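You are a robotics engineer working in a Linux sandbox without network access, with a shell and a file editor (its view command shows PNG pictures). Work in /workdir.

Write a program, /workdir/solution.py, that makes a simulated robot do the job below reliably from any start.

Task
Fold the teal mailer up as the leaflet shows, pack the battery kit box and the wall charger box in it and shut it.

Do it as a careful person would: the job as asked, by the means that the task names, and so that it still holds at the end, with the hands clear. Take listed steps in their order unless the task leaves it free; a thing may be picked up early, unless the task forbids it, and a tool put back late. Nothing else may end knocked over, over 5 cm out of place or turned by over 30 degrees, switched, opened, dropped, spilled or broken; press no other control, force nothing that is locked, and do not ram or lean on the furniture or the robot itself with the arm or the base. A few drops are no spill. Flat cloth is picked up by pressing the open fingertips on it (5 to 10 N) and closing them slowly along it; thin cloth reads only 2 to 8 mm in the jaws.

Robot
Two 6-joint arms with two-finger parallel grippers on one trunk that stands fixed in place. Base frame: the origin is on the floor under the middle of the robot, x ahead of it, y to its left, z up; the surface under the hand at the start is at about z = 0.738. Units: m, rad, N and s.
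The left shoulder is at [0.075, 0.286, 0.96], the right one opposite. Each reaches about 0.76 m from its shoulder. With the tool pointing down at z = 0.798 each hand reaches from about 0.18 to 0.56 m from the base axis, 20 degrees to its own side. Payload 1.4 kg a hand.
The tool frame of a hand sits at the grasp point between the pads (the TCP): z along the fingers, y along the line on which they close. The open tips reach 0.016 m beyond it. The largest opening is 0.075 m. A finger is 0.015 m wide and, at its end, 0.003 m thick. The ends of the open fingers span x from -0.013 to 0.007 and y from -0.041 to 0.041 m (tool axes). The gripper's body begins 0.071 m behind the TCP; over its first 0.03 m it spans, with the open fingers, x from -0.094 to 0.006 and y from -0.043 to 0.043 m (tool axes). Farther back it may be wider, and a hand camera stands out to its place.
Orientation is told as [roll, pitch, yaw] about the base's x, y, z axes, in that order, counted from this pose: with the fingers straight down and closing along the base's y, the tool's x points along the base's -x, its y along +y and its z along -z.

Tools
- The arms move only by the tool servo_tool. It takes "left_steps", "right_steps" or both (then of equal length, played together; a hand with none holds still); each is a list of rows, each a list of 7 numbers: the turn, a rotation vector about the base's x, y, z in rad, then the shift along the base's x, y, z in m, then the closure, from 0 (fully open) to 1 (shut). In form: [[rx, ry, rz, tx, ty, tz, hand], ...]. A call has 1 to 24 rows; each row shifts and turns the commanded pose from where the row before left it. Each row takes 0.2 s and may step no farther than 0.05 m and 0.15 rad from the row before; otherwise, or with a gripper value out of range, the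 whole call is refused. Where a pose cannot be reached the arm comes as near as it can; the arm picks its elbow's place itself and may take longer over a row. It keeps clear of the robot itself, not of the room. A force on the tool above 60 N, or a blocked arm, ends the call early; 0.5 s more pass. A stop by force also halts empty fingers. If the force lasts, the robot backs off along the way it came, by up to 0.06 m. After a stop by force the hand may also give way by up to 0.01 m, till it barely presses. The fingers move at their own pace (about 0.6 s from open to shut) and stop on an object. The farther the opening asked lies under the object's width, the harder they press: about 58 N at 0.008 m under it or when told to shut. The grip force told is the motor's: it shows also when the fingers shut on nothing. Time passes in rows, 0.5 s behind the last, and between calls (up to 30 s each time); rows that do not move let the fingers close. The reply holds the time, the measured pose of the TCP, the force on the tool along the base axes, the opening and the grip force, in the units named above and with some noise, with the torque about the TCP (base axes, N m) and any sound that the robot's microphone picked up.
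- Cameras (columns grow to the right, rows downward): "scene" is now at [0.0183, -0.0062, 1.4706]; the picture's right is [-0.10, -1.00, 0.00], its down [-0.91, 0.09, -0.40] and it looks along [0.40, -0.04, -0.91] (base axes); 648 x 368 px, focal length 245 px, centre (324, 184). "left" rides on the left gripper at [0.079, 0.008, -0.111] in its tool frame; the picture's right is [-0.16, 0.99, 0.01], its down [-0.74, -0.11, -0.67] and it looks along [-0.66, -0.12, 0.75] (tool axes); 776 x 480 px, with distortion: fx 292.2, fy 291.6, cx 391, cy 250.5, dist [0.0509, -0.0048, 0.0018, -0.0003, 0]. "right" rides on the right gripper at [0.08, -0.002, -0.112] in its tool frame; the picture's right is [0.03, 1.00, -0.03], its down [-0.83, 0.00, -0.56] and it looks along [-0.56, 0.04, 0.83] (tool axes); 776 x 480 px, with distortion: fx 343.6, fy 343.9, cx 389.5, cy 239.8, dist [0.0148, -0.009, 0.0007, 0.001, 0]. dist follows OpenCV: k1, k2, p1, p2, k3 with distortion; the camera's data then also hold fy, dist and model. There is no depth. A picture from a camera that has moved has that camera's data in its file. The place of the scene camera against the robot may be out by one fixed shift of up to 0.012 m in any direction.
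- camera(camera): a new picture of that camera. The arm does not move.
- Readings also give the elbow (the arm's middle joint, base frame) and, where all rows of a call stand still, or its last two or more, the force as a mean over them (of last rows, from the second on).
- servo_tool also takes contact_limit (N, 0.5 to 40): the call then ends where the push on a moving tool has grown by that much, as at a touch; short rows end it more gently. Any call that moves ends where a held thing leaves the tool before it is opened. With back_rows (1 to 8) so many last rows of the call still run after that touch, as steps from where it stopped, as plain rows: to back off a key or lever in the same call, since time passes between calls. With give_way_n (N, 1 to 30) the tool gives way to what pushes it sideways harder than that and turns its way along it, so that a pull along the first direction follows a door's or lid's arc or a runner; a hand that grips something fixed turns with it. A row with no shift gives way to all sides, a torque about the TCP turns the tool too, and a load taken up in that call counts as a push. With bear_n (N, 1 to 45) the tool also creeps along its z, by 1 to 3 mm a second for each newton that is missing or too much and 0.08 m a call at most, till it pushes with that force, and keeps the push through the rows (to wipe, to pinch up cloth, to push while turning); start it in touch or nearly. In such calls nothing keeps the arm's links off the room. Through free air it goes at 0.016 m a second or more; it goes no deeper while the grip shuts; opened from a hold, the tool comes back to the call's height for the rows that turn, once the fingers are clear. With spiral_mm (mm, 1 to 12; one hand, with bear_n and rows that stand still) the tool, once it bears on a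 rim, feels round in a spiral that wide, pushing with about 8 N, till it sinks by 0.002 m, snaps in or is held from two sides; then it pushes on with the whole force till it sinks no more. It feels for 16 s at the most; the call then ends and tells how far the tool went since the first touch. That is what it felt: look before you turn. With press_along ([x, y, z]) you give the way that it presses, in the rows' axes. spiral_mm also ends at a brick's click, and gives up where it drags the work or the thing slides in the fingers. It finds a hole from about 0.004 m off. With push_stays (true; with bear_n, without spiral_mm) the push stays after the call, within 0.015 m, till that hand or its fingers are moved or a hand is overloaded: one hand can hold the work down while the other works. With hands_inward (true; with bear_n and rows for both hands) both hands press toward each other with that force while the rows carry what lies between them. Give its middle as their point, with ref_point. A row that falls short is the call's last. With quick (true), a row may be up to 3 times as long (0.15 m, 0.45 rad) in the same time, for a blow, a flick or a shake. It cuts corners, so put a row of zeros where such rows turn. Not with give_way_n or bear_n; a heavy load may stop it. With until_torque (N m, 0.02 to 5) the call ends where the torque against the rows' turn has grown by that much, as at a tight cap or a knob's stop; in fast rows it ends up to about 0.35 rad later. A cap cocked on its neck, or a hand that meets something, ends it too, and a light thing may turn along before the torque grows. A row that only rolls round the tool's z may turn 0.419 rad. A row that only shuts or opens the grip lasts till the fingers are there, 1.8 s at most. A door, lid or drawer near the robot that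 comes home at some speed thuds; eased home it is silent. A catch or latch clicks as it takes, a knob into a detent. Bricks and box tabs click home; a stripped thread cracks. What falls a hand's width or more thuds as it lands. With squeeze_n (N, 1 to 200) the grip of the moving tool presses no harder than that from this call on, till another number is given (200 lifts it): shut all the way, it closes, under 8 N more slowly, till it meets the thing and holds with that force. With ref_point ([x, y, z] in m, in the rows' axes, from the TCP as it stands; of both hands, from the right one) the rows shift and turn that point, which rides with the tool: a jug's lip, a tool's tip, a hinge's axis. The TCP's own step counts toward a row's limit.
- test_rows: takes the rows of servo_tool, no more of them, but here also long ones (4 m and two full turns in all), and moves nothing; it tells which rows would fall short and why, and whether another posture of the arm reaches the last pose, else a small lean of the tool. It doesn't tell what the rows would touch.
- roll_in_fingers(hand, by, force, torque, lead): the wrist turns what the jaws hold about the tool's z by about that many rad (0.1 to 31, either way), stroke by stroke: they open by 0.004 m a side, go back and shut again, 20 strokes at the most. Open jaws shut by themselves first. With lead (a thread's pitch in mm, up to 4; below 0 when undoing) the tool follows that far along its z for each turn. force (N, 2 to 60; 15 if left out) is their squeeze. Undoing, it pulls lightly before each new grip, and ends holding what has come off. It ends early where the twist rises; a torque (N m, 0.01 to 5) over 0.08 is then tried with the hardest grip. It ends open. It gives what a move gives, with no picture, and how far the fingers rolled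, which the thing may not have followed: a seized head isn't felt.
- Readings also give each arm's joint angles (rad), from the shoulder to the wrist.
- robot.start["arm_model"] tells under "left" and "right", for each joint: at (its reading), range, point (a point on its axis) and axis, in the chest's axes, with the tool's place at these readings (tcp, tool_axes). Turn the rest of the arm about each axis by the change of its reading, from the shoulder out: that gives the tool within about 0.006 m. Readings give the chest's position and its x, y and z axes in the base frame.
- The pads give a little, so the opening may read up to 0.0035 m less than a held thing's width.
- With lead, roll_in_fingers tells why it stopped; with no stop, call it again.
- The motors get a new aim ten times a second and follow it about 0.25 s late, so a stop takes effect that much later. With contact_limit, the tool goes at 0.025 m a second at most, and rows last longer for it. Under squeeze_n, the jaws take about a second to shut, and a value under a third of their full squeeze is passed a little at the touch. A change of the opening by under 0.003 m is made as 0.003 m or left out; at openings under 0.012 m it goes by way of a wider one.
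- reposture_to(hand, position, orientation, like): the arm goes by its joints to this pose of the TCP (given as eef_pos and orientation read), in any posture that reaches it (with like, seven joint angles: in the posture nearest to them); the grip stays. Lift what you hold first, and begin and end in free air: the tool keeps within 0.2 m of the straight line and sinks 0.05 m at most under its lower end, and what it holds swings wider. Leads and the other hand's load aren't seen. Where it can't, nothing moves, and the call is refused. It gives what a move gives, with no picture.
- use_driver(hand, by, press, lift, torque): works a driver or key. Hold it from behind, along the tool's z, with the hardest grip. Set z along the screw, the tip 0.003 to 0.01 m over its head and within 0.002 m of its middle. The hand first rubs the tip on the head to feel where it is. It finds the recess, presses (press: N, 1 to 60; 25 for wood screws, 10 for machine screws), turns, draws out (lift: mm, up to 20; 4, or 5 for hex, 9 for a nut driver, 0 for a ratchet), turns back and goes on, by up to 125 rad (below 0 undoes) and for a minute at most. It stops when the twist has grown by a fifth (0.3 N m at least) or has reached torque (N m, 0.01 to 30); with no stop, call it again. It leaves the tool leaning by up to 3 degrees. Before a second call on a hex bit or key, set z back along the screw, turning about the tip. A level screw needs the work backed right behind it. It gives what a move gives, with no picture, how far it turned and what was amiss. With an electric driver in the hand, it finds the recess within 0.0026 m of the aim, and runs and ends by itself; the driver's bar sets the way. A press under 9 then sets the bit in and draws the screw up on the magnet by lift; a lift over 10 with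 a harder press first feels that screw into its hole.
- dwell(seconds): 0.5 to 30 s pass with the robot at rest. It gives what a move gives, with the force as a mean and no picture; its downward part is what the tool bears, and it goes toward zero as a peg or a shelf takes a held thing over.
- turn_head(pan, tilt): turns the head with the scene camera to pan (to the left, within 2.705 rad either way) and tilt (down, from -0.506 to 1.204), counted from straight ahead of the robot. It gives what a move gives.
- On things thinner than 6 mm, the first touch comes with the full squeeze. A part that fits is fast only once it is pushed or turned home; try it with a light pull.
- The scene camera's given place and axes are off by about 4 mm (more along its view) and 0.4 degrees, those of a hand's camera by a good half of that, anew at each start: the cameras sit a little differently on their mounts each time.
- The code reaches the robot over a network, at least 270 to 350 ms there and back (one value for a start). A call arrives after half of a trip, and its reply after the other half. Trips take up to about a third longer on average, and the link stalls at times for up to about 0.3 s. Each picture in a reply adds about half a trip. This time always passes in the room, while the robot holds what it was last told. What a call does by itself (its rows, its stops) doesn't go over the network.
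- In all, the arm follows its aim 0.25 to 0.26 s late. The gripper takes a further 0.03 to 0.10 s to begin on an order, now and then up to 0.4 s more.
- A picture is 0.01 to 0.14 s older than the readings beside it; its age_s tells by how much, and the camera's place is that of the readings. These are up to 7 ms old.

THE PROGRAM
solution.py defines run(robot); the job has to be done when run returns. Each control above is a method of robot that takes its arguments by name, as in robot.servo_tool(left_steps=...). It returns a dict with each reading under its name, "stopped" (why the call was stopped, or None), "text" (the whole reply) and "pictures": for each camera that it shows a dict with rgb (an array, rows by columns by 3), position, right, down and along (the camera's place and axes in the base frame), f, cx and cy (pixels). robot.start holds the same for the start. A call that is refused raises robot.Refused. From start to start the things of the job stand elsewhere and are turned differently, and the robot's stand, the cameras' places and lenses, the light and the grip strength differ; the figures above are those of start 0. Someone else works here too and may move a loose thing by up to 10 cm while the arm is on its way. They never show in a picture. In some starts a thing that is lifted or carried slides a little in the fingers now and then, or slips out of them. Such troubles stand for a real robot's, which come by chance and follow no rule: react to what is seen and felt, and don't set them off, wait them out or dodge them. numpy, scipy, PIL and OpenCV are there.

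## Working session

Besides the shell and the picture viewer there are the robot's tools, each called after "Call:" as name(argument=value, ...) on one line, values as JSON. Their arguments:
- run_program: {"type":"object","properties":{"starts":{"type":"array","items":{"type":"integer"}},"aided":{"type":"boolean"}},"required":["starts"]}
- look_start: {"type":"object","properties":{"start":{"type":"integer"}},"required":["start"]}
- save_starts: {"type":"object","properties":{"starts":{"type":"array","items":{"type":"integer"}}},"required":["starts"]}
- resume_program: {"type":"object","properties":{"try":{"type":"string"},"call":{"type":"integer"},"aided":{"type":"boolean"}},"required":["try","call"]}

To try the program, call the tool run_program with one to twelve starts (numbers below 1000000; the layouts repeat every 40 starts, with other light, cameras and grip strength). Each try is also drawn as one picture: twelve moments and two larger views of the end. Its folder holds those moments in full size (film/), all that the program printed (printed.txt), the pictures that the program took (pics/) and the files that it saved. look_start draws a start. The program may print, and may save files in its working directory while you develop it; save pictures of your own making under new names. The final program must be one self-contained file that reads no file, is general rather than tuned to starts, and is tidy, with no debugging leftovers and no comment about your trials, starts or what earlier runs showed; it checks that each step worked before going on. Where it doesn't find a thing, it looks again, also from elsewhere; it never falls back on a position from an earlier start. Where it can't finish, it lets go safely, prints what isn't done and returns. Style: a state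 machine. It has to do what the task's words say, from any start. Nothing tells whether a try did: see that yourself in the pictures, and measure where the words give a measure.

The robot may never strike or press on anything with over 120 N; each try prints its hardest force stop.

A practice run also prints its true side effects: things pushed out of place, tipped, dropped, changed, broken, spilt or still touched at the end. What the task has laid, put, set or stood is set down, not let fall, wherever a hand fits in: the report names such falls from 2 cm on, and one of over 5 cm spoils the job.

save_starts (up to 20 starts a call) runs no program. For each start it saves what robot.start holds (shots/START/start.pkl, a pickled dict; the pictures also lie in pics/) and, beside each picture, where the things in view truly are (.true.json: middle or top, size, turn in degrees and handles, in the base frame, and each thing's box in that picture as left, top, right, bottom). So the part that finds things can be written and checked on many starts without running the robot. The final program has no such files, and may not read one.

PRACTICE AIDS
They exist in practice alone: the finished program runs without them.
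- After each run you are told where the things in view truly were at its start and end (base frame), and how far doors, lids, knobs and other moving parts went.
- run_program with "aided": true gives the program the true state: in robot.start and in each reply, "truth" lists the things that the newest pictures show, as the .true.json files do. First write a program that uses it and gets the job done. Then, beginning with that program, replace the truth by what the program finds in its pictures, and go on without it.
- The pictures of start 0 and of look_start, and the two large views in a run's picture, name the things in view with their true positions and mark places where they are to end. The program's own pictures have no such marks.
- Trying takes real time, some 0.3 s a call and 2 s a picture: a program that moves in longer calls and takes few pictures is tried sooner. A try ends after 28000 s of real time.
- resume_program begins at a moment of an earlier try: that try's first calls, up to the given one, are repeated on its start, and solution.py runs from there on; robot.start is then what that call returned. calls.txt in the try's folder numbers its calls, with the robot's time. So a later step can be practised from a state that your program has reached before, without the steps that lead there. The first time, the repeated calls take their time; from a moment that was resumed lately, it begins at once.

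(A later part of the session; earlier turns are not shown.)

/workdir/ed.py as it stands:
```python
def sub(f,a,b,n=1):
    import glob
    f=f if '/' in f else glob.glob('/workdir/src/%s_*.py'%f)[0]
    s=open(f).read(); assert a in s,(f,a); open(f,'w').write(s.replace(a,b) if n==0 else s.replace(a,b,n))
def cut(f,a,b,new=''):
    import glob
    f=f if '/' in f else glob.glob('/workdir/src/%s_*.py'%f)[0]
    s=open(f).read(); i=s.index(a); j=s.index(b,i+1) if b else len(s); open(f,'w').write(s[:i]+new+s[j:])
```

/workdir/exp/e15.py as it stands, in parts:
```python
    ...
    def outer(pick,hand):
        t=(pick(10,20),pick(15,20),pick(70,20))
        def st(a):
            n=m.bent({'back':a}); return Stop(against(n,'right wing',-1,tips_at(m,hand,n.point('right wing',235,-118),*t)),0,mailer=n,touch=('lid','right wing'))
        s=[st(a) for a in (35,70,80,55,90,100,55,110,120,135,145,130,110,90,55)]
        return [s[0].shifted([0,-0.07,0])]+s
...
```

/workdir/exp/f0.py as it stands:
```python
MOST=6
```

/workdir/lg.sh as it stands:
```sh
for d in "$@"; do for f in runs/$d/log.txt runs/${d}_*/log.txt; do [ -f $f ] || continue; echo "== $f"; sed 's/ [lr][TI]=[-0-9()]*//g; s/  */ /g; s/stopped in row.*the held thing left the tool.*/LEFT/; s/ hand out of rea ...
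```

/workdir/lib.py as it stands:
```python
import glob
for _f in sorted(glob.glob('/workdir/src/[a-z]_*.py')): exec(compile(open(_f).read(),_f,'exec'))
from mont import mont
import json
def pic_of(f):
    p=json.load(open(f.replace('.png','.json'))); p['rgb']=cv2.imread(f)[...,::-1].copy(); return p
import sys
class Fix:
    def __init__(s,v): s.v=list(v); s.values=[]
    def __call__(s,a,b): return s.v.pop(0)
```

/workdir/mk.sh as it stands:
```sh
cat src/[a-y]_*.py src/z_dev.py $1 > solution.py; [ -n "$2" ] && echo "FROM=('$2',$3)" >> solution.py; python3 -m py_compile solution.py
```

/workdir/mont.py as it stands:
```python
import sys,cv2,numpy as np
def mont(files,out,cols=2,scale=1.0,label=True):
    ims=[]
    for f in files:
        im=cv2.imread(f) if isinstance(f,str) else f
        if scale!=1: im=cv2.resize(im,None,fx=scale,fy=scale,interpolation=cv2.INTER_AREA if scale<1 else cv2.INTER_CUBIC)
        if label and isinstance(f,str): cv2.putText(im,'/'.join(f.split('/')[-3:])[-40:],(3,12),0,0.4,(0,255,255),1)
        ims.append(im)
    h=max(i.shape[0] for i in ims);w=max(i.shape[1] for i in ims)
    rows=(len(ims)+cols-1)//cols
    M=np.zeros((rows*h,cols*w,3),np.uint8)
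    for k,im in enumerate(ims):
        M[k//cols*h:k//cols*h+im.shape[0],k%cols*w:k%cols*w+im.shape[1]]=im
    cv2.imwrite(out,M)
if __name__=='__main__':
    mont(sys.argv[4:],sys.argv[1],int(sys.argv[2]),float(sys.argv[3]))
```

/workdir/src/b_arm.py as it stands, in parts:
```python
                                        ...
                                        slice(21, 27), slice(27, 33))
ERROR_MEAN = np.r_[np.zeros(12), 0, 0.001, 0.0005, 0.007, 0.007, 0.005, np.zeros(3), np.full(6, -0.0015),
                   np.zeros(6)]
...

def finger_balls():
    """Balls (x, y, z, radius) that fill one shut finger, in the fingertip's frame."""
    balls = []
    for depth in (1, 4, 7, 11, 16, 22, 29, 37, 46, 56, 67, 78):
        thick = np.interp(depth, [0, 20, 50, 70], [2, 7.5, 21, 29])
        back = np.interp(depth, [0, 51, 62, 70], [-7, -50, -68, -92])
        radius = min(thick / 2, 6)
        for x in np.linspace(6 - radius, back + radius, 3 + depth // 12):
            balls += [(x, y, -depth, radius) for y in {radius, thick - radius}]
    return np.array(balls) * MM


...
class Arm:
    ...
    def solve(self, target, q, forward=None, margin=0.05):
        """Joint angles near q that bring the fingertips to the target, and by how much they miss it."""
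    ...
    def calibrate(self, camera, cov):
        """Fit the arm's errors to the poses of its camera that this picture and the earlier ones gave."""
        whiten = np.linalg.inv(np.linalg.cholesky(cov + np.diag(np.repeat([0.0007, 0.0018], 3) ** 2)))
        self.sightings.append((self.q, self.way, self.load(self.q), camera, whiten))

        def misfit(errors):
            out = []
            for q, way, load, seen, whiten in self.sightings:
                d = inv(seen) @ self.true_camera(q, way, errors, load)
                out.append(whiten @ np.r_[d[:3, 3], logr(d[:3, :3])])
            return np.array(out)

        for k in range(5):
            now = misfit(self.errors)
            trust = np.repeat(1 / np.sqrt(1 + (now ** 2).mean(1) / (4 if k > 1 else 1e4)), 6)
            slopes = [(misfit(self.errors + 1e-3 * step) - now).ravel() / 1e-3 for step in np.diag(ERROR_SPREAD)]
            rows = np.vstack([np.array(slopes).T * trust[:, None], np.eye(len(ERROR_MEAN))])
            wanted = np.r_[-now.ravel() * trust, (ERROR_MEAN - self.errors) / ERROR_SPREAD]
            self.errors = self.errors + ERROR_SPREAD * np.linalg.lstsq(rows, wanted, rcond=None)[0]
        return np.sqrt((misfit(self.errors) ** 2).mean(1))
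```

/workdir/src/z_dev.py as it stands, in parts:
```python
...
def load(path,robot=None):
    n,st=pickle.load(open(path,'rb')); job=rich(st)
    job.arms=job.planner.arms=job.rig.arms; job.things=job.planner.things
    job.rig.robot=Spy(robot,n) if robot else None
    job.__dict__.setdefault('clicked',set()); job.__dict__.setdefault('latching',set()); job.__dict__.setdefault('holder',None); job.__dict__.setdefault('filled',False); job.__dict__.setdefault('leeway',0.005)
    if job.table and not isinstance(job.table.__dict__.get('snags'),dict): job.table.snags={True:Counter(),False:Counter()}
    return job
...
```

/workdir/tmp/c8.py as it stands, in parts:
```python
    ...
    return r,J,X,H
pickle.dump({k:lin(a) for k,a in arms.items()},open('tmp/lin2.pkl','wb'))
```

```bash
cd /workdir && cat > tmp/c10.py <<'E'
from lib import *
np.set_printoptions(precision=2,suppress=True,linewidth=200)
D=pickle.load(open('tmp/lin2.pkl','rb'))
def post(r,A,mu,sd,v,c,H=None,off=None):
    t=np.ones(len(r)); r=r+A@mu
    for it in range(8):
        P=A.T@(A*t[:,None])/v+np.diag(1/sd**2); b=A.T@(t*r)/v
        if H:
            for h,o in zip(H,off):
                if h: g=np.r_[h[1],0,0]; P+=np.outer(g,g)/1.5**2; b+=g*(h[0]+g@mu-o)/1.5**2
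        x=-np.linalg.solve(P,b)
        t=np.repeat(1/(1+((r+A@x)**2).reshape(-1,6).mean(1)/c),6)
    return x+mu,np.diag(np.linalg.inv(P))
AA={k:np.c_[J,X['off2'][:,2]*.01,X['gain0']*0] for k,(r,J,X,H) in D.items()}
def ev(mu,sd,v,c):
    E=np.array([[h[0]+h[1]@x[:33] if h else np.nan for h in H] for k,(r,J,X,H) in D.items() for x in [post(r,AA[k],mu,sd,v,c)[0]]])
    off=np.nanmedian(E,0); d=E-off
    return off,np.sqrt(np.nanmean(d**2,0)),d[list(D).index('34r')],np.sort(np.nanmax(np.abs(np.c_[d,np.zeros(len(d))]),1))[-4:]
mu,sd=np.zeros(35),np.ones(35); off=ev(mu,sd,.3,.5)[0]
for it in range(41):
    xs,vs=np.moveaxis(np.array([post(r,AA[k],mu,sd,.25,.5,H,off) for k,(r,J,X,H) in D.items()]),1,0)
    mu=xs.mean(0); sd=np.sqrt(xs.var(0)+vs.mean(0)); off=ev(mu,sd,.3,.5)[0]
    if it%10==0: print(it,*ev(mu,sd,.3,.5))
for v in (.25,.5,1):
    for c in (.3,1,4): print(v,c,*ev(mu,sd,v,c))
print(((ERROR_MEAN+mu[:33]*ERROR_SPREAD)*1000),mu[33]*3); print(sd[:33]*ERROR_SPREAD*1000,sd[33]*3)
for h in 'lr': print(h,np.array([x for k,x in zip(D,xs) if k[-1]==h]).mean(0)[:34]*np.r_[ERROR_SPREAD*1000,3])
E
python3 - < tmp/c10.py
```

```text
0 [-0.76 -3.46 -2.84] [1.57 1.95 2.5 ] [6.53 8.65 6.51] [3.57 4.08 4.15 8.65]
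10 [-0.7  -3.2  -3.09] [1.37 1.65 2.28] [4.26 5.9  4.95] [3.52 3.52 3.85 5.9 ]
20 [-0.55 -3.19 -3.23] [1.33 1.61 2.2 ] [3.84 5.61 4.84] [3.32 3.49 3.57 5.61]
30 [-0.61 -3.19 -3.33] [1.32 1.6  2.17] [3.75 5.45 4.79] [3.28 3.46 3.48 5.45]
40 [-0.65 -3.21 -3.4 ] [1.31 1.59 2.15] [3.68 5.36 4.76] [3.25 3.4  3.48 5.36]
0.25 0.3 [-0.62 -3.18 -3.38] [1.28 1.55 2.13] [3.23 4.84 4.41] [3.27 3.4  3.41 4.84]
0.25 1 [-0.72 -3.21 -3.37] [1.4  1.74 2.22] [4.93 6.79 5.7 ] [3.41 3.68 3.82 6.79]
0.25 4 [-0.62 -3.19 -3.37] [1.63 2.1  2.37] [7.12 9.35 7.46] [3.5  3.82 5.72 9.35]
0.5 0.3 [-0.76 -3.21 -3.5 ] [1.4  1.62 2.18] [3.45 4.74 4.78] [3.15 3.2  3.37 4.78]
0.5 1 [-0.72 -3.22 -3.45] [1.41 1.67 2.2 ] [4.37 5.99 5.33] [3.07 3.41 3.45 5.99]
0.5 4 [-0.75 -3.21 -3.44] [1.6  1.96 2.32] [6.46 8.39 6.87] [3.41 3.59 4.57 8.39]
1 0.3 [-0.68 -3.17 -3.7 ] [1.55 1.75 2.31] [3.57 4.65 5.49] [3.25 3.49 3.68 5.49]
1 1 [-0.78 -3.2  -3.56] [1.51 1.71 2.25] [4.09 5.37 5.36] [3.26 3.34 3.37 5.37]
1 4 [-0.88 -3.19 -3.53] [1.62 1.86 2.31] [5.68 7.18 6.29] [3.4  3.4  3.46 7.18]
[  0.05   5.99   4.91   5.12  -4.46  10.61   6.77  -1.49  -6.13   0.99 -17.35   2.82   0.     0.74  -0.06   9.21  12.96  18.02  -0.95  -3.28  -5.07  -3.07  -1.41  -0.57  -0.26  -1.78  -0.66   0.13
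  -0.37   0.65  -0.63   0.15  -0.19] 0.05905720579389263
[ 5.84  5.01  5.58 36.86 27.03 36.53  9.57  5.14  4.76  2.57  5.45  7.03  0.    0.05  0.26  1.63  0.85  4.01  1.16  0.67  3.47  0.06  0.43  0.17  0.08  0.09  0.09  1.45  1.14  2.71  2.35  2.54  1.68] 0.34917057138678775
l [  0.06   4.63   6.92   9.85 -10.17  11.23   8.06  -1.24  -6.85   1.85 -18.44   2.87   0.    -0.26  -0.5    2.9    5.97  12.89  -1.03  -3.32  -5.25  -1.57   0.32   0.88   1.24  -0.28   0.85   0.41
  -0.39   0.61  -0.13   0.57  -0.12  -0.  ]
r [  0.03   7.35   2.9    0.39   1.25   9.98   5.48  -1.73  -5.41   0.13 -16.26   2.77   0.    -0.26  -0.62   1.53   5.95  13.15  -0.87  -3.24  -4.88  -1.57  -0.14   0.97   1.24  -0.29   0.84  -0.15
  -0.35   0.7   -1.14  -0.27  -0.25   0.12]
```

```bash
cd /workdir && python3 - <<'E'
s=open('tmp/c10.py').read()
s=s[:s.index('mu,sd=np.zeros(35)')]+'''
M=np.r_[0,5,5,5,-4,10, 7,-1.5,-6,1,-17,3, 0,.75,.1,9,11,12, -1,-3,-3, -3,-1.4,-.6,-.3,-1.8,-.7, 0,0,.5,0,0,0]*1e-3
S=np.r_[10,8,8,45,35,40, 11,7,7,5,8,9, .001,.3,.5,2.5,2.5,5, 2,2,4, [.4]*6, 1.5,1.5,2.7,3,3,3]*1e-3
for v,c in ((.25,.3),(.25,.5),(.4,.3)): print(*ev(np.r_[(M-ERROR_MEAN)/ERROR_SPREAD,0,0],np.r_[S/ERROR_SPREAD,1e-3,1e-3],v,c))
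'''
exec(s)
E
python3 - <<'E'
from ed import *
cut('b','ERROR_MEAN = ','\n\n\ndef finger_balls','''ERROR_MEAN = 0.001 * np.concatenate([[0, 5, 5, 5, -4, 10], [7, -1.5, -6, 1, -17, 3], [0, 0.75, 0.1, 9, 11, 12], [-1, -3, -3],
                                     [-3, -1.4, -0.6, -0.3, -1.8, -0.7], [0, 0, 0.5, 0, 0, 0]])
ERROR_SPREAD = 0.001 * np.concatenate([[10, 8, 8, 45, 35, 40], [11, 7, 7, 5, 8, 9], [0.001, 0.3, 0.5, 2.5, 2.5, 5], [2, 2, 4],
                                       [0.4] * 6, [1.5, 1.5, 2.7, 3, 3, 3]])''')
sub('b',"trust = np.repeat(1 / np.sqrt(1 + (now ** 2).mean(1) / (4 if k > 1 else 1e4)), 6)","trust = np.repeat(2 / np.sqrt(1 + (now ** 2).mean(1) / usual), 6)")
sub('b',"        for k in range(5):\n            now = misfit","        for usual in (1e4, 1e4, 1, 0.3, 0.3, 0.3):\n            now = misfit")
E
sed -n '10,20p' src/b_arm.py; sh mk.sh exp/f0.py
```

```text
[-0.86 -3.61 -3.64] [1.32 1.68 2.17] [3.73 5.75 4.65] [3.31 3.34 3.48 5.75]
[-0.84 -3.6  -3.66] [1.38 1.79 2.21] [4.53 6.7  5.36] [3.36 3.42 4.05 6.7 ]
[-0.91 -3.48 -3.69] [1.35 1.65 2.18] [3.5  5.2  4.52] [3.2  3.31 3.39 5.2 ]

# An arm's errors: joint zeros, base pose, sag under load, link lengths, play, camera mount.
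ZERO, BASE, SAG, LENGTH, PLAY, MOUNT = (slice(0, 6), slice(6, 12), slice(12, 18), slice(18, 21),
                                        slice(21, 27), slice(27, 33))
ERROR_MEAN = 0.001 * np.concatenate([[0, 5, 5, 5, -4, 10], [7, -1.5, -6, 1, -17, 3], [0, 0.75, 0.1, 9, 11, 12], [-1, -3, -3],
                                     [-3, -1.4, -0.6, -0.3, -1.8, -0.7], [0, 0, 0.5, 0, 0, 0]])
ERROR_SPREAD = 0.001 * np.concatenate([[10, 8, 8, 45, 35, 40], [11, 7, 7, 5, 8, 9], [0.001, 0.3, 0.5, 2.5, 2.5, 5], [2, 2, 4],
                                       [0.4] * 6, [1.5, 1.5, 2.7, 3, 3, 3]])


def finger_balls():
```

Call:
run_program(starts=[34,32,38,54,80,81,90,98], aided=true)

```text
start 34: the program ran to its end; ended at 1558 s after 670 calls; force stops 0; side effects: none; picture: runs/161_start34/film.png
truly, at the start (base frame, m): teal mailer middle [0.373, 0.251, 0.736], turned -83.0 degrees; battery kit box middle [0.383, -0.093, 0.743], turned -13.0 degrees; teal mailer inside top [0.377, 0.252, 0.737], turned -83.0 degrees; wall charger box middle [0.579, -0.03, 0.746], turned 41.0 degrees; teal mailer front wall middle [0.273, 0.24, 0.736], turned to 0.0 degrees (shut 90.0, open 0.0); teal mailer right front ear middle [0.289, 0.106, 0.736], turned to -0.0 degrees (shut 90.0, open 0.0); teal mailer right outer wall middle [0.389, 0.109, 0.736], turned to 0.0 degrees (shut 90.0, open 0.0); teal mailer back wall middle [0.473, 0.263, 0.736], turned to -0.0 degrees (shut 90.0, open 0.0); teal mailer left front ear middle [0.258, 0.374, 0.736], turned to -0.0 degrees (shut 90.0, open 0.0); lens ring middle [0.479, -0.393, 0.75], turned -85.0 degrees; teal mailer left outer wall middle [0.356, 0.394, 0.736], turned to 0.0 degrees (shut 90.0, open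 0.0); lens ring middle [0.475, -0.344, 0.75], turned -85.0 degrees; teal mailer right wall top middle [0.394, 0.072, 0.736], turned to 0.0 degrees (shut 90.0, open 0.0); camera module middle [0.47, -0.284, 0.752], turned -85.0 degrees; teal mailer right back ear middle [0.488, 0.129, 0.736], turned to 0.0 degrees (shut 90.0, open 0.0); teal mailer left wall top middle [0.352, 0.431, 0.736], turned to 0.0 degrees (shut 90.0, open 0.0)
truly, at the end (base frame, m): yellow cloth middle [0.302, 0.699, 0.753], its own corners [[0.382, 0.727, 0.741], [0.343, 0.657, 0.737], [0.222, 0.663, 0.735], [0.243, 0.803, 0.737]], 29% lying open; lens ring middle [0.479, -0.393, 0.75], turned -85.0 degrees; lens ring middle [0.475, -0.344, 0.75], turned -85.0 degrees; loudspeaker middle [0.533, -0.392, 0.752], turned -85.0 degrees; camera module middle [0.47, -0.284, 0.752], turned -85.0 degrees; teal mailer left wall top middle [0.416, 0.171, 0.805], turned to 90.7 degrees (shut 90.0, open 0.0); sim reader middle [0.528, -0.338, 0.752], turned -85.0 degrees; teal mailer left outer wall middle [0.416, 0.174, 0.771], turned to 89.6 degrees (shut 90.0, open 0.0); teal mailer left inner wall middle [0.416, 0.167, 0.771], turned to 88.7 degrees (shut 90.0, open 0.0); teal mailer left lid wing middle [0.417, 0.163, 0.777], turned to 89.1 degrees (shut 90.0, open 0.0); camera module middle [0.466, -0.235, 0.752], turned -85.0 degrees; vibration motor middle [0.523, -0.281, 0.752], turned -85.0 degrees; parts carrier middle [0.539, -0.315, 0.743], turned -85.0 degrees; charging coil middle [0.606, -0.401, 0.75], turned -85.0 degrees; earpiece middle [0.519, -0.231, 0.752], turned -85.0 degrees
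truly, parts that move: teal mailer front wall turns from 90 (shut) to 0 (open) degrees: 0 at the start, -0.5 to 150.2 on the way, 89.5 at the end; teal mailer right front ear turns from 90 (shut) to 0 (open) degrees: -0 at the start, -34.2 to 158.1 on the way, 89.6 at the end; teal mailer right outer wall turns from 90 (shut) to 0 (open) degrees: 0 at the start, -6.9 to 90.4 on the way, 89.6 at the end; teal mailer back wall turns from 90 (shut) to 0 (open) degrees: -0 at the start, -0 to 153.9 on the way, 90.7 at the end; teal mailer left front ear turns from 90 (shut) to 0 (open) degrees: -0 at the start, -34.4 to 157.4 on the way, 89.6 at the end; teal mailer left outer wall turns from 90 (shut) to 0 (open) degrees: 0 at the start, -2.2 to 90.5 on the way, 89.6 at the end; teal mailer right wall top turns from 90 (shut) to 0 (open) degrees: 0 at the start, -0.5 to 94.2 on the way, 92.9 at the end; teal mailer right back ear turns from 90 (shut) to 0 (open) degrees: 0 at the start, -48.2 to 149.5 on the way, 89.6 at the end

start 32: the program ran to its end; ended at 1273 s after 554 calls; force stops 0; side effects: none; picture: runs/161_start32/film.png
truly, at the start (base frame, m): teal mailer middle [0.435, 0.161, 0.741], turned -100.0 degrees; battery kit box middle [0.587, -0.114, 0.748], turned -18.0 degrees; teal mailer inside top [0.439, 0.161, 0.742], turned -100.0 degrees; wall charger box middle [0.451, -0.16, 0.752], turned 73.0 degrees; lens ring middle [0.375, -0.461, 0.755], turned -102.0 degrees; loudspeaker middle [0.423, -0.475, 0.756], turned -102.0 degrees; lens ring middle [0.385, -0.415, 0.755], turned -102.0 degrees; sim reader middle [0.434, -0.424, 0.756], turned -102.0 degrees; teal mailer front wall middle [0.336, 0.179, 0.741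], turned to 0.0 degrees (shut 90.0, open 0.0); charging coil middle [0.485, -0.504, 0.754], turned -102.0 degrees; camera module middle [0.397, -0.358, 0.757], turned -102.0 degrees; parts carrier middle [0.45, -0.405, 0.747], turned -102.0 degrees; vibration motor middle [0.445, -0.371, 0.756], turned -102.0 degrees; phone battery pack middle [0.5, -0.432, 0.757], turned -102.0 degrees; teal mailer left front ear middle [0.36, 0.311, 0.741], turned to -0.0 degrees (shut 90.0, open 0.0); camera module middle [0.407, -0.313, 0.757], turned -102.0 degrees
truly, at the end (base frame, m): lens ring middle [0.375, -0.461, 0.755], turned -102.0 degrees; lens ring middle [0.385, -0.415, 0.755], turned -102.0 degrees; loudspeaker middle [0.423, -0.475, 0.756], turned -102.0 degrees; sim reader middle [0.434, -0.424, 0.756], turned -102.0 degrees; camera module middle [0.397, -0.358, 0.757], turned -102.0 degrees; vibration motor middle [0.445, -0.371, 0.756], turned -102.0 degrees; parts carrier middle [0.45, -0.405, 0.747], turned -102.0 degrees; charging coil middle [0.485, -0.504, 0.754], turned -102.0 degrees; camera module middle [0.407, -0.313, 0.757], turned -102.0 degrees; phone battery pack middle [0.5, -0.432, 0.757], turned -102.0 degrees; earpiece middle [0.456, -0.323, 0.757], turned -102.0 degrees; charging port board middle [0.513, -0.374, 0.756], turned -102.0 degrees; yellow cloth middle [0.533, 0.613, 0.758], its own corners [[0.617, 0.617, 0.746], [0.56, 0.561, 0.742], [0.445, 0.602, 0.74], [0.507, 0.73, 0.742]], 29% lying open; logic board middle [0.523, -0.328, 0.756], turned -102.0 degrees; teal mailer left wall top middle [0.407, 0.179, 0.81], turned to 91.0 degrees (shut 90.0, open 0.0); teal mailer left outer wall middle [0.407, 0.183, 0.776], turned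 to 89.6 degrees (shut 90.0, open 0.0)
truly, parts that move: teal mailer front wall turns from 90 (shut) to 0 (open) degrees: 0 at the start, 0 to 145.5 on the way, 89.3 at the end; teal mailer left front ear turns from 90 (shut) to 0 (open) degrees: -0 at the start, -19.3 to 157.4 on the way, 89.6 at the end; teal mailer left inner wall turns from 90 (shut) to 0 (open) degrees: 0 at the start, 0 to 126.3 on the way, 89.3 at the end; teal mailer left outer wall turns from 90 (shut) to 0 (open) degrees: 0 at the start, -2.8 to 91.4 on the way, 89.6 at the end; teal mailer left wall top turns from 90 (shut) to 0 (open) degrees: 0 at the start, -0.4 to 93.8 on the way, 91 at the end; teal mailer back wall turns from 90 (shut) to 0 (open) degrees: -0 at the start, -0 to 146.2 on the way, 91.1 at the end; teal mailer right front ear turns from 90 (shut) to 0 (open) degrees: -0 at the start, -19.3 to 157.5 on the way, 89.6 at the end; teal mailer left back ear turns from 90 (shut) to 0 (open) degrees: 0 at the start, -22.7 to 153.3 on the way, 89.6 at the end

start 38: the program ran to its end; ended at 1528 s after 668 calls; force stops 0; side effects: none; picture: runs/161_start38/film.png
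truly, at the start (base frame, m): teal mailer middle [0.353, 0.156, 0.743], turned -83.0 degrees; battery kit box middle [0.324, -0.204, 0.751], turned -27.0 degrees; teal mailer inside top [0.357, 0.156, 0.744], turned -83.0 degrees; wall charger box middle [0.548, -0.177, 0.754], turned 137.0 degrees; teal mailer front wall middle [0.253, 0.143, 0.743], turned to 0.0 degrees (shut 90.0, open 0.0); teal mailer left front ear middle [0.236, 0.277, 0.743], turned to -0.0 degrees (shut 90.0, open 0.0); camera module middle [0.488, -0.402, 0.759], turned -81.0 degrees; teal mailer left outer wall middle [0.334, 0.298, 0.743], turned to 0.0 degrees (shut 90.0, open 0.0); teal mailer right front ear middle [0.271, 0.009, 0.743], turned to -0.0 degrees (shut 90.0, open 0.0); lens ring middle [0.498, -0.462, 0.756], turned -81.0 degrees; teal mailer back wall middle [0.453, 0.169, 0.743], turned to -0.0 degrees (shut 90.0, open 0.0); camera module middle [0.48, -0.355, 0.759], turned -81.0 degrees; teal mailer right outer wall middle [0.371, 0.014, 0.743], turned to 0.0 degrees (shut 90.0, open 0.0); lens ring middle [0.506, -0.51, 0.756], turned -81.0 degrees; teal mailer left wall top middle [0.329, 0.335, 0.743], turned to 0.0 degrees (shut 90.0, open 0.0); teal mailer right wall top middle [0.376, -0.024, 0.743], turned to 0.0 degrees (shut 90.0, open 0.0)
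truly, at the end (base frame, m): yellow cloth middle [0.26, 0.596, 0.76], its own corners [[0.339, 0.627, 0.748], [0.302, 0.555, 0.744], [0.181, 0.557, 0.742], [0.198, 0.698, 0.744]], 29% lying open; lens ring middle [0.498, -0.462, 0.756], turned -81.0 degrees; lens ring middle [0.506, -0.51, 0.756], turned -81.0 degrees; camera module middle [0.488, -0.402, 0.759], turned -81.0 degrees; camera module middle [0.48, -0.355, 0.759], turned -81.0 degrees; sim reader middle [0.55, -0.451, 0.758], turned -81.0 degrees; loudspeaker middle [0.559, -0.505, 0.758], turned -81.0 degrees; vibration motor middle [0.541, -0.396, 0.758], turned -81.0 degrees; earpiece middle [0.532, -0.346, 0.758], turned -81.0 degrees; teal mailer left wall top middle [0.437, 0.194, 0.812], turned to 86.9 degrees (shut 90.0, open 0.0); white tray middle [0.534, 0.651, 0.754], turned -83.0 degrees; parts carrier middle [0.558, -0.428, 0.749], turned -81.0 degrees; teal mailer left outer wall middle [0.437, 0.197, 0.778], turned to 89.7 degrees (shut 90.0, open 0.0); teal mailer left inner wall middle [0.437, 0.191, 0.778], turned to 93.5 degrees (shut 90.0, open 0.0); teal mailer left lid wing middle [0.438, 0.186, 0.783], turned to 88.1 degrees (shut 90.0, open 0.0); phone battery pack middle [0.619, -0.434, 0.758], turned -81.0 degrees
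truly, parts that move: teal mailer front wall turns from 90 (shut) to 0 (open) degrees: 0 at the start, 0 to 147.4 on the way, 89.3 at the end; teal mailer left front ear turns from 90 (shut) to 0 (open) degrees: -0 at the start, -24.4 to 157.6 on the way, 89.6 at the end; teal mailer left outer wall turns from 90 (shut) to 0 (open) degrees: 0 at the start, -1.2 to 93.2 on the way, 89.7 at the end; teal mailer right front ear turns from 90 (shut) to 0 (open) degrees: -0 at the start, -24.4 to 157.6 on the way, 89.6 at the end; teal mailer back wall turns from 90 (shut) to 0 (open) degrees: -0 at the start, -0 to 149.1 on the way, 91 at the end; teal mailer right outer wall turns from 90 (shut) to 0 (open) degrees: 0 at the start, -0.7 to 90.4 on the way, 89.6 at the end; teal mailer left wall top turns from 90 (shut) to 0 (open) degrees: 0 at the start, -0.4 to 91.1 on the way, 86.9 at the end; teal mailer right wall top turns from 90 (shut) to 0 (open) degrees: 0 at the start, -0.4 to 99.3 on the way, 91 at the end

start 54: the program ran to its end; ended at 1668 s after 741 calls; force stops 0; side effects: none; picture: runs/161_start54/film.png
truly, at the start (base frame, m): teal mailer middle [0.315, 0.16, 0.743], turned -67.0 degrees; battery kit box middle [0.337, -0.135, 0.751], turned 115.0 degrees; teal mailer inside top [0.319, 0.161, 0.745], turned -67.0 degrees; wall charger box middle [0.603, -0.099, 0.755], turned -117.0 degrees; teal mailer back wall middle [0.409, 0.199, 0.743], turned to -0.0 degrees (shut 90.0, open 0.0); teal mailer left outer wall middle [0.26, 0.292, 0.743], turned to 0.0 degrees (shut 90.0, open 0.0); teal mailer left back ear middle [0.355, 0.323, 0.743], turned to 0.0 degrees (shut 90.0, open 0.0); teal mailer front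 wall middle [0.222, 0.121, 0.743], turned to 0.0 degrees (shut 90.0, open 0.0); teal mailer left wall top middle [0.245, 0.327, 0.743], turned to 0.0 degrees (shut 90.0, open 0.0); teal mailer left front ear middle [0.171, 0.246, 0.743], turned to -0.0 degrees (shut 90.0, open 0.0); teal mailer lid middle [0.5, 0.237, 0.743], turned to -0.0 degrees (shut 90.0, open 0.0); lens ring middle [0.425, -0.419, 0.758], turned -84.0 degrees; lens ring middle [0.42, -0.367, 0.758], turned -84.0 degrees; teal mailer left inner wall middle [0.231, 0.361, 0.743], turned to 0.0 degrees (shut 90.0, open 0.0); teal mailer right back ear middle [0.459, 0.074, 0.743], turned to 0.0 degrees (shut 90.0, open 0.0); teal mailer right outer wall middle [0.371, 0.028, 0.743], turned to 0.0 degrees (shut 90.0, open 0.0)
truly, at the end (base frame, m): yellow cloth middle [0.243, 0.679, 0.76], its own corners [[0.322, 0.709, 0.748], [0.284, 0.638, 0.744], [0.163, 0.641, 0.743], [0.182, 0.782, 0.745]], 29% lying open; lens ring middle [0.425, -0.419, 0.758], turned -84.0 degrees; lens ring middle [0.42, -0.367, 0.758], turned -84.0 degrees; loudspeaker middle [0.478, -0.418, 0.76], turned -84.0 degrees; camera module middle [0.414, -0.303, 0.76], turned -84.0 degrees; sim reader middle [0.472, -0.36, 0.76], turned -84.0 degrees; vibration motor middle [0.467, -0.3, 0.76], turned -84.0 degrees; parts carrier middle [0.482, -0.335, 0.75], turned -84.0 degrees; camera module middle [0.409, -0.251, 0.76], turned -84.0 degrees; charging coil middle [0.55, -0.427, 0.758], turned -84.0 degrees; phone battery pack middle [0.542, -0.347, 0.76], turned -84.0 degrees; earpiece middle [0.461, -0.246, 0.76], turned -84.0 degrees; charging port board middle [0.536, -0.281, 0.76], turned -84.0 degrees; white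 tray middle [0.517, 0.73, 0.754], turned -84.0 degrees; phone frame middle [0.48, -0.79, 0.756], turned -81.0 degrees; logic board middle [0.531, -0.228, 0.76], turned -84.0 degrees
truly, parts that move: teal mailer back wall turns from 90 (shut) to 0 (open) degrees: -0 at the start, -0 to 146.6 on the way, 91.1 at the end; teal mailer left outer wall turns from 90 (shut) to 0 (open) degrees: 0 at the start, -4.5 to 93.2 on the way, 89.6 at the end; teal mailer left back ear turns from 90 (shut) to 0 (open) degrees: 0 at the start, -22.2 to 152.1 on the way, 89.6 at the end; teal mailer front wall turns from 90 (shut) to 0 (open) degrees: 0 at the start, 0 to 146.8 on the way, 89.3 at the end; teal mailer left wall top turns from 90 (shut) to 0 (open) degrees: 0 at the start, -0.4 to 93.4 on the way, 88.1 at the end; teal mailer left front ear turns from 90 (shut) to 0 (open) degrees: -0 at the start, -22.9 to 156.9 on the way, 89.6 at the end; teal mailer lid turns from 90 (shut) to 0 (open) degrees: -0 at the start, -9 to 91 on the way, 90.9 at the end; teal mailer left inner wall turns from 90 (shut) to 0 (open) degrees: 0 at the start, 0 to 124 on the way, 91.3 at the end

start 80: the program ran to its end; ended at 1474 s after 643 calls; force stops 0; side effects: none; picture: runs/161_start80/film.png
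truly, at the start (base frame, m): teal mailer middle [0.318, 0.116, 0.74], turned -122.0 degrees; battery kit box middle [0.339, -0.149, 0.747], turned 95.0 degrees; teal mailer inside top [0.321, 0.114, 0.741], turned -122.0 degrees; wall charger box middle [0.273, -0.269, 0.751], turned -31.0 degrees; teal mailer left outer wall middle [0.394, 0.237, 0.74], turned to 0.0 degrees (shut 90.0, open 0.0); teal mailer left wall top middle [0.414, 0.269, 0.74], turned to 0.0 degrees (shut 90.0, open 0.0); teal mailer back wall middle [0.404, 0.062, 0.74], turned to -0.0 degrees (shut 90.0, open 0.0); teal mailer left back ear middle [0.474, 0.177, 0.74], turned to 0.0 degrees (shut 90.0, open 0.0); teal mailer front wall middle [0.233, 0.17, 0.74], turned to 0.0 degrees (shut 90.0, open 0.0); teal mailer left front ear middle [0.305, 0.283, 0.74], turned to -0.0 degrees (shut 90.0, open 0.0); teal mailer left inner wall middle [0.434, 0.301, 0.74], turned to 0.0 degrees (shut 90.0, open 0.0); teal mailer right lid wing middle [0.423, -0.095, 0.74], turned to 0.0 degrees (shut 90.0, open 0.0); camera module middle [0.338, -0.369, 0.755], turned -97.0 degrees; earpiece middle [0.387, -0.375, 0.755], turned -97.0 degrees; teal mailer right back ear middle [0.331, -0.051, 0.74], turned to 0.0 degrees (shut 90.0, open 0.0); logic board middle [0.455, -0.372, 0.754], turned -97.0 degrees
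truly, at the end (base frame, m): teal mailer middle [0.406, 0.059, 0.74], turned -92.0 degrees; battery kit box middle [0.213, 0.014, 0.747], turned -60.0 degrees; teal mailer inside top [0.41, 0.059, 0.741], turned -92.0 degrees; wall charger box middle [0.209, -0.254, 0.751], turned -30.0 degrees; teal mailer left lid wing middle [0.48, 0.179, 0.875], turned to 1.4 degrees (shut 90.0, open 0.0); teal mailer tuck flap middle [0.481, 0.056, 0.97], turned to 0.2 degrees (shut 90.0, open 0.0); teal mailer left wall top middle [0.409, 0.164, 0.809], turned to 86.6 degrees (shut 90.0, open 0.0); teal mailer lid middle [0.477, 0.056, 0.874], turned to -1.5 degrees (shut 90.0, open 0.0); teal mailer left outer wall middle [0.409, 0.167, 0.775], turned to 89.6 degrees (shut 90.0, open 0.0); teal mailer left inner wall middle [0.409, 0.16, 0.775], turned to 92.8 degrees (shut 90.0, open 0.0); teal mailer right front ear middle [0.365, -0.045, 0.774], turned to 89.6 degrees (shut 90.0, open 0.0); teal mailer right wall top middle [0.402, -0.047, 0.809], turned to 94.0 degrees (shut 90.0, open 0.0); teal mailer front wall middle [0.338, 0.061, 0.774], turned to 88.9 degrees (shut 90.0, open 0.0); teal mailer right outer wall middle [0.402, -0.05, 0.775], turned to 89.6 degrees (shut 90.0, open 0.0); teal mailer right inner wall middle [0.402, -0.043, 0.775], turned to 85.4 degrees (shut 90.0, open 0.0); teal mailer back wall middle [0.473, 0.057, 0.775], turned to 88.8 degrees (shut 90.0, open 0.0)
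truly, parts that move: teal mailer left outer wall turns from 90 (shut) to 0 (open) degrees: 0 at the start, -1.3 to 90.7 on the way, 89.6 at the end; teal mailer left wall top turns from 90 (shut) to 0 (open) degrees: 0 at the start, -0.4 to 87.8 on the way, 86.6 at the end; teal mailer back wall turns from 90 (shut) to 0 (open) degrees: -0 at the start, -0 to 150.2 on the way, 88.8 at the end; teal mailer left back ear turns from 90 (shut) to 0 (open) degrees: 0 at the start, -35.4 to 159.5 on the way, 89.6 at the end; teal mailer front wall turns from 90 (shut) to 0 (open) degrees: 0 at the start, 0 to 148.5 on the way, 88.9 at the end; teal mailer left front ear turns from 90 (shut) to 0 (open) degrees: -0 at the start, -27.9 to 157.2 on the way, 89.6 at the end; teal mailer left inner wall turns from 90 (shut) to 0 (open) degrees: 0 at the start, 0 to 131.5 on the way, 92.8 at the end; teal mailer right lid wing turns from 90 (shut) to 0 (open) degrees: 0 at the start, -0.1 to 8.3 on the way, 1.4 at the end

start 81: the program ran to its end; ended at 1652 s after 699 calls; force stops 0; side effects: none; picture: runs/161_start81/film.png
truly, at the start (base frame, m): teal mailer middle [0.413, 0.207, 0.74], turned -132.0 degrees; battery kit box middle [0.57, -0.133, 0.747], turned -131.0 degrees; teal mailer inside top [0.415, 0.204, 0.741], turned -132.0 degrees; wall charger box middle [0.423, -0.131, 0.752], turned 73.0 degrees; lens ring middle [0.45, -0.443, 0.753], turned -104.0 degrees; lens ring middle [0.461, -0.397, 0.753], turned -104.0 degrees; loudspeaker middle [0.503, -0.46, 0.755], turned -104.0 degrees; sim reader middle [0.515, -0.408, 0.755], turned -104.0 degrees; camera module middle [0.475, -0.338, 0.755], turned -104.0 degrees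; teal mailer right front ear middle [0.248, 0.173, 0.74], turned to -0.0 degrees (shut 90.0, open 0.0); parts carrier middle [0.533, -0.389, 0.746], turned -104.0 degrees; vibration motor middle [0.528, -0.353, 0.755], turned -104.0 degrees; teal mailer right outer wall middle [0.317, 0.1, 0.74], turned to 0.0 degrees (shut 90.0, open 0.0); charging coil middle [0.572, -0.492, 0.753], turned -104.0 degrees; teal mailer right wall top middle [0.292, 0.072, 0.74], turned to 0.0 degrees (shut 90.0, open 0.0); camera module middle [0.486, -0.292, 0.755], turned -104.0 degrees
truly, at the end (base frame, m): yellow cloth middle [0.338, 0.659, 0.756], its own corners [[0.42, 0.681, 0.744], [0.377, 0.614, 0.741], [0.256, 0.627, 0.739], [0.286, 0.766, 0.741]], 29% lying open; lens ring middle [0.45, -0.443, 0.753], turned -104.0 degrees; lens ring middle [0.461, -0.397, 0.753], turned -104.0 degrees; loudspeaker middle [0.503, -0.46, 0.755], turned -104.0 degrees; camera module middle [0.475, -0.338, 0.755], turned -104.0 degrees; sim reader middle [0.515, -0.408, 0.755], turned -104.0 degrees; parts carrier middle [0.533, -0.389, 0.746], turned -104.0 degrees; vibration motor middle [0.528, -0.353, 0.755], turned -104.0 degrees; charging coil middle [0.572, -0.492, 0.753], turned -104.0 degrees; camera module middle [0.486, -0.292, 0.755], turned -104.0 degrees; teal mailer left wall top middle [0.417, 0.177, 0.809], turned to 87.1 degrees (shut 90.0, open 0.0); phone battery pack middle [0.589, -0.419, 0.755], turned -104.0 degrees; teal mailer left outer wall middle [0.417, 0.18, 0.774], turned to 89.6 degrees (shut 90.0, open 0.0); earpiece middle [0.54, -0.305, 0.755], turned -104.0 degrees; teal mailer left inner wall middle [0.417, 0.174, 0.775], turned to 93.2 degrees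 (shut 90.0, open 0.0); teal mailer left lid wing middle [0.418, 0.17, 0.78], turned to 88.1 degrees (shut 90.0, open 0.0)
truly, parts that move: teal mailer right front ear turns from 90 (shut) to 0 (open) degrees: -0 at the start, -27.8 to 157.9 on the way, 89.6 at the end; teal mailer right outer wall turns from 90 (shut) to 0 (open) degrees: 0 at the start, -0.5 to 90.4 on the way, 89.6 at the end; teal mailer right wall top turns from 90 (shut) to 0 (open) degrees: 0 at the start, -0.4 to 98.2 on the way, 92.7 at the end; teal mailer left front ear turns from 90 (shut) to 0 (open) degrees: -0 at the start, -27.8 to 157.2 on the way, 89.6 at the end; teal mailer front wall turns from 90 (shut) to 0 (open) degrees: 0 at the start, 0 to 148.5 on the way, 89.5 at the end; teal mailer back wall turns from 90 (shut) to 0 (open) degrees: -0 at the start, -0 to 148.3 on the way, 90.6 at the end; teal mailer left outer wall turns from 90 (shut) to 0 (open) degrees: 0 at the start, -1.7 to 90.4 on the way, 89.6 at the end; teal mailer right back ear turns from 90 (shut) to 0 (open) degrees: 0 at the start, -28.7 to 152.9 on the way, 89.6 at the end

start 90: the program ran to its end; ended at 1563 s after 677 calls; force stops 0; side effects: none; picture: runs/161_start90/film.png
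truly, at the start (base frame, m): teal mailer middle [0.311, 0.294, 0.744], turned -72.0 degrees; battery kit box middle [0.57, 0.053, 0.751], turned -151.0 degrees; teal mailer inside top [0.315, 0.295, 0.745], turned -72.0 degrees; wall charger box middle [0.454, 0.027, 0.756], turned -100.0 degrees; teal mailer back wall middle [0.407, 0.325, 0.744], turned to -0.0 degrees (shut 90.0, open 0.0); teal mailer left outer wall middle [0.267, 0.43, 0.744], turned to 0.0 degrees (shut 90.0, open 0.0); teal mailer left back ear middle [0.364, 0.453, 0.744], turned to 0.0 degrees (shut 90.0, open 0.0); teal mailer front wall middle [0.216, 0.262, 0.744], turned to 0.0 degrees (shut 90.0, open 0.0); teal mailer left wall top middle [0.255, 0.466, 0.744], turned to 0.0 degrees (shut 90.0, open 0.0); teal mailer lid middle [0.502, 0.357, 0.744], turned to -0.0 degrees (shut 90.0, open 0.0); teal mailer left front ear middle [0.174, 0.391, 0.744], turned to -0.0 degrees (shut 90.0, open 0.0); teal mailer right back ear middle [0.448, 0.197, 0.744], turned to 0.0 degrees (shut 90.0, open 0.0); teal mailer right outer wall middle [0.356, 0.158, 0.744], turned to 0.0 degrees (shut 90.0, open 0.0); teal mailer left lid wing middle [0.464, 0.474, 0.744], turned to 0.0 degrees (shut 90.0, open 0.0); teal mailer left inner wall middle [0.243, 0.501, 0.744], turned to 0.0 degrees (shut 90.0, open 0.0); teal mailer right wall top middle [0.368, 0.122, 0.744], turned to 0.0 degrees (shut 90.0, open 0.0)
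truly, at the end (base frame, m): teal mailer left wall top middle [0.454, 0.171, 0.813], turned to 89.5 degrees (shut 90.0, open 0.0); teal mailer left outer wall middle [0.454, 0.174, 0.778], turned to 89.6 degrees (shut 90.0, open 0.0); teal mailer left inner wall middle [0.454, 0.167, 0.779], turned to 89.9 degrees (shut 90.0, open 0.0); teal mailer left lid wing middle [0.455, 0.163, 0.784], turned to 89.1 degrees (shut 90.0, open 0.0); lens ring middle [0.576, -0.247, 0.757], turned -76.0 degrees
truly, parts that move: teal mailer back wall turns from 90 (shut) to 0 (open) degrees: -0 at the start, -0 to 147.1 on the way, 91.1 at the end; teal mailer left outer wall turns from 90 (shut) to 0 (open) degrees: 0 at the start, -4.7 to 93.3 on the way, 89.6 at the end; teal mailer left back ear turns from 90 (shut) to 0 (open) degrees: 0 at the start, -25.6 to 153.1 on the way, 89.6 at the end; teal mailer front wall turns from 90 (shut) to 0 (open) degrees: 0 at the start, 0 to 148 on the way, 89.3 at the end; teal mailer left wall top turns from 90 (shut) to 0 (open) degrees: 0 at the start, -0.5 to 92.8 on the way, 89.5 at the end; teal mailer lid turns from 90 (shut) to 0 (open) degrees: -0 at the start, -7.5 to 91 on the way, 91 at the end; teal mailer left front ear turns from 90 (shut) to 0 (open) degrees: -0 at the start, -26.6 to 157.3 on the way, 89.6 at the end; teal mailer right back ear turns from 90 (shut) to 0 (open) degrees: 0 at the start, -25.6 to 147.9 on the way, 89.6 at the end

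start 98: the program ran to its end; ended at 1711 s after 759 calls; force stops 0; side effects: none; picture: runs/161_start98/film.png
truly, at the start (base frame, m): teal mailer middle [0.28, 0.157, 0.733], turned -101.0 degrees; battery kit box middle [0.293, -0.167, 0.74], turned 106.0 degrees; teal mailer inside top [0.284, 0.156, 0.735], turned -101.0 degrees; wall charger box middle [0.395, -0.107, 0.745], turned 139.0 degrees; teal mailer back wall middle [0.379, 0.138, 0.733], turned to -0.0 degrees (shut 90.0, open 0.0); teal mailer left back ear middle [0.403, 0.271, 0.733], turned to 0.0 degrees (shut 90.0, open 0.0); teal mailer left outer wall middle [0.307, 0.298, 0.733], turned to 0.0 degrees (shut 90.0, open 0.0); teal mailer left wall top middle [0.314, 0.335, 0.733], turned to 0.0 degrees (shut 90.0, open 0.0); teal mailer front wall middle [0.181, 0.176, 0.733], turned to 0.0 degrees (shut 90.0, open 0.0); teal mailer lid middle [0.477, 0.119, 0.733], turned to -0.0 degrees (shut 90.0, open 0.0); teal mailer left lid wing middle [0.501, 0.24, 0.733], turned to 0.0 degrees (shut 90.0, open 0.0); teal mailer left front ear middle [0.207, 0.309, 0.733], turned to -0.0 degrees (shut 90.0, open 0.0); teal mailer left inner wall middle [0.321, 0.371, 0.733], turned to 0.0 degrees (shut 90.0, open 0.0); teal mailer right back ear middle [0.352, 0.006, 0.733], turned to 0.0 degrees (shut 90.0, open 0.0); teal mailer right outer wall middle [0.253, 0.017, 0.733], turned to 0.0 degrees (shut 90.0, open 0.0); lens ring middle [0.436, -0.417, 0.747], turned -83.0 degrees
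truly, at the end (base frame, m): lens ring middle [0.436, -0.417, 0.747], turned -83.0 degrees; yellow cloth middle [0.16, 0.665, 0.75], its own corners [[0.236, 0.701, 0.738], [0.205, 0.627, 0.734], [0.083, 0.622, 0.733], [0.091, 0.763, 0.734]], 29% lying open; lens ring middle [0.431, -0.368, 0.747], turned -83.0 degrees; loudspeaker middle [0.487, -0.415, 0.749], turned -83.0 degrees; camera module middle [0.424, -0.308, 0.749], turned -83.0 degrees; sim reader middle [0.48, -0.36, 0.749], turned -83.0 degrees; camera module middle [0.418, -0.259, 0.749], turned -83.0 degrees; vibration motor middle [0.474, -0.304, 0.749], turned -83.0 degrees; parts carrier middle [0.489, -0.337, 0.74], turned -83.0 degrees; white tray middle [0.43, 0.737, 0.744], turned -80.0 degrees; charging coil middle [0.556, -0.422, 0.747], turned -83.0 degrees; earpiece middle [0.468, -0.254, 0.749], turned -83.0 degrees; phone battery pack middle [0.547, -0.347, 0.749], turned -83.0 degrees; teal mailer left wall top middle [0.442, 0.18, 0.802], turned to 88.8 degrees (shut 90.0, open 0.0); charging port board middle [0.54, -0.285, 0.749], turned -83.0 degrees; teal mailer left outer wall middle [0.442, 0.184, 0.768], turned to 89.6 degrees (shut 90.0, open 0.0)
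truly, parts that move: teal mailer back wall turns from 90 (shut) to 0 (open) degrees: -0 at the start, -0 to 147.8 on the way, 90.7 at the end; teal mailer left back ear turns from 90 (shut) to 0 (open) degrees: 0 at the start, -27.8 to 156.6 on the way, 89.6 at the end; teal mailer left outer wall turns from 90 (shut) to 0 (open) degrees: 0 at the start, -5.5 to 92 on the way, 89.6 at the end; teal mailer left wall top turns from 90 (shut) to 0 (open) degrees: 0 at the start, -0.5 to 92.4 on the way, 88.8 at the end; teal mailer front wall turns from 90 (shut) to 0 (open) degrees: 0 at the start, 0 to 146.9 on the way, 89.4 at the end; teal mailer lid turns from 90 (shut) to 0 (open) degrees: -0 at the start, -8.1 to 91.4 on the way, 91.3 at the end; teal mailer left lid wing turns from 90 (shut) to 0 (open) degrees: 0 at the start, 0 to 107.9 on the way, 88.1 at the end; teal mailer left front ear turns from 90 (shut) to 0 (open) degrees: -0 at the start, -24.2 to 156.9 on the way, 89.6 at the end
```

```bash
cd /workdir; python3 sx.py 161; sh lg.sh 161_start80 | tail -32 | cut -c1-170
```

```text
start32 drag.l 110:lf.l rf.r rb.r cb.r cb.r cf.r cbe.l tfe.l cbe.r tfe.r ls.l ls.r sb.l 331:FS.l *cc 359:FS.r *cc drag.l tw.l tw.r tf.r 506:lw.l ?lW=122(88) TUCK.r ?flap=105(89),lW=122(88) END done 554 real 1605 cpu 117 | 0.81 lid=94 flap=105(89) lW=122(88)
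start34 drag.l 150:lf.l lift_ear.r 186:lf.r rf.r drag.r rb.r cb.r cf.r cbe.l tfe.l cbe.r tfe.r ls.l ls.r sb.l ls.r 428:FS.l *cc 456:FS.r *cc drag.r tw.l tw.r tf.r 602:lw.l lift_lid.r TUCK.l ?flap=105(88) END done 670 real 1890 cpu 141 | 0.80 lid=93 flap=105(88)
start38 drag.l drag.l 163:lf.l rf.l drag.r rb.r cb.r cb.r cf.r cbe.l tfe.l cbe.r tfe.r ls.l ls.r sb.l 391:FS.l(M11@27) *cc ll.r 436:FS.r *cc tw.l tw.r OOR !![flaps: left hand out of reach, approached as far as arm can:] OOR drag.r tw.r tf.r 620:lw.l TUCK.r END done 668 real 1909 cpu 156 | 0.80 lid=94 flap=90
start54 drag.l drag.l 167:lf.l drag.l rf.l drag.r rb.r drag.r drag.r cb.r cb.r cf.r cbe.l tfe.l cbe.r tfe.r ls.l ls.r sb.r 452:FS.l *cc ll.r 493:FS.r(O7@2) *cc drag.l shift_carton.r 536:shift_carton.r(D19@2) !![pack: there is no room for a motion] drag.l tw.l tw.r tf.l 696:lw.l TUCK.l ?flap=105(89) END done 741 real 1985 cpu 148 | 0.78 lid=93 flap=105(89)
start80 !![clear: wall charger box has been moved] drag.l drag.l 154:shift_carton.r(R8@4,T9@4,D40@2) !![clear: there is no room for a motion] 206:lf.r rf.r drag.r !![place: fingers have caught something] hold_base.r drag.l rb.r drag.l drag.l cb.r cb.r cf.l cbe.l tfe.l cbe.r tfe.r ls.l ls.r sb.l 505:FS.l *cc ll.r 545:FS.r *cc shift_carton.l shift_carton.l !![pack: battery kit box has been moved] shift_carton.l !![pack: battery kit box has been moved] shift_carton.l !![pack: battery kit box has been moved] END clear 643 real 1720 cpu 178 | 0.70
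start81 drag.l drag.l 164:lf.r drag.l drag.l drag.l rf.r drag.r rb.r drag.r cb.r cb.r cf.r cbe.l tfe.l cbe.r tfe.r ls.l ls.r sb.l 464:FS.l *cc 491:FS.r *cc drag.l tw.l tw.r tf.r 635:lw.l lift_lid.r TUCK.r ?flap=105(88) END done 699 real 1993 cpu 172 | 0.79 lid=93 flap=105(88)
start90 drag.l 147:lf.l rf.r drag.r rb.r cb.r cb.r cf.r cbe.l tfe.l cbe.r tfe.r ls.l ls.r sb.l 416:FS.l *cc ls.r 465:FS.r *cc drag.l !![pack: battery kit box has been moved] tw.l tw.r tf.r 630:lw.l TUCK.l ?flap=105(89) END done 677 real 1893 cpu 164 | 0.79 lid=92 flap=105(89)
start98 drag.l drag.l 158:lf.l rf.l drag.l drag.l drag.l hold_base.l rb.r drag.l drag.r cb.l drag.r cb.r cf.r cbe.l tfe.l cbe.r tfe.r ls.l ls.r sb.l 499:FS.l *cc ll.r 541:FS.r *cc drag.l tw.l tw.r tf.r 690:lw.l 708:lift_lid.l(M7@2) TUCK.r END done 759 real 2102 cpu 156 | 0.83 lid=93 flap=90 rW=88
267 PLAN hold_base r[6,5,71,25,-15] > 0.91 @350,163/-4.4
276 PLAN drag l[62,-3,84] > 0.90 @370,148/1.0
294 PLAN raise_back r[197,132,10,23,66,182,121,9,-8,68] l[4,-1,59,25,-24] > 0.96 B=43
306 PLAN drag l[40,1,70] > 0.90 @433,57/-2.9 B=36
324 PLAN drag l[45,15,62] > 0.92 @411,63/-1.1
339 PLAN crease_back r[188,124,9,25,73,27,16,65,134,82,-7,-7,28] l[0,200,86,35] > 0.92 B=70 lid=8 lBE=-2(-8)
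354 PLAN crease_back r[186,120,14,17,66,22,10,65,132,82,5,0,39]M3@6 l[1,200,86,36] > 0.93 B=88 lBE=-16 rBE=-16
373 PLAN crease_front l[-35,90,20,-23,-20] r[0,200,85,35] > 0.86 F=84 lFE=-7(-11) rFE=-15(-11)
393 PLAN crease_back_ear l[-2,8,62,-15,17,62,-10,36,43,-12,45,16,52,27,-42,16] r[0,200,85,35] > 0.88 B=72 lBE=83
408 PLAN twist_front_ear l[0,15] r[0,200,85,35] > 0.88 lFE=84
426 PLAN crease_back_ear r[-2,8,62,-15,17,62,-15,38,45,-15,47,17,52,27,-42,15] l[0,200,85,35] > 0.88 B=66 rBE=85
442 PLAN twist_front_ear r[0,15] l[0,200,85,35] > 0.88 rFE=84
460 PLAN lift_side l[0,11] r[-12,35,45,26,12] > 0.89
475 PLAN lift_side r[0,11] l[-12,35,45,26,12] > 0.88
493 PLAN stand_back l[174,136,35,34,45] r[-15,34,31,30,4] > 0.85 B=89
505 PLAN fold_side l[8,14,35,56] r[-15,29,38,32,9]
 [519] LEFT
 [521] heard: click, click > 0.83 lBE=82(90) lO=87
532 PLAN lean_lid r[240,60,90,30,-35] l[-30,42,25] > 0.78 lid=-1
545 PLAN fold_side r[6,23,33,49]M4@5 l[0,25,70,30,-3] B4@24 10s
 [559] heard: click, click > 0.70 rO=90
570 PLAN shift_carton l[-24]D4@2
575 PLAN shift_carton l[-24]D4@2
!! pack: the battery kit box has been moved > 0.92 > 0.69
 box b 217,18 -60 was 235,29 120
600 PLAN shift_carton l[-24]R3@3 D4@2
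!! pack: the battery kit box has been moved > 0.93 > 0.70
 box b 218,18 -60 was 235,29 120
625 PLAN shift_carton l[-24]R3@3 D4@2
!! pack: the battery kit box has been moved > 0.93 > 0.70
 box b 218,18 -60 was 235,28 120
END clear 643 real 1720 cpu 178
```

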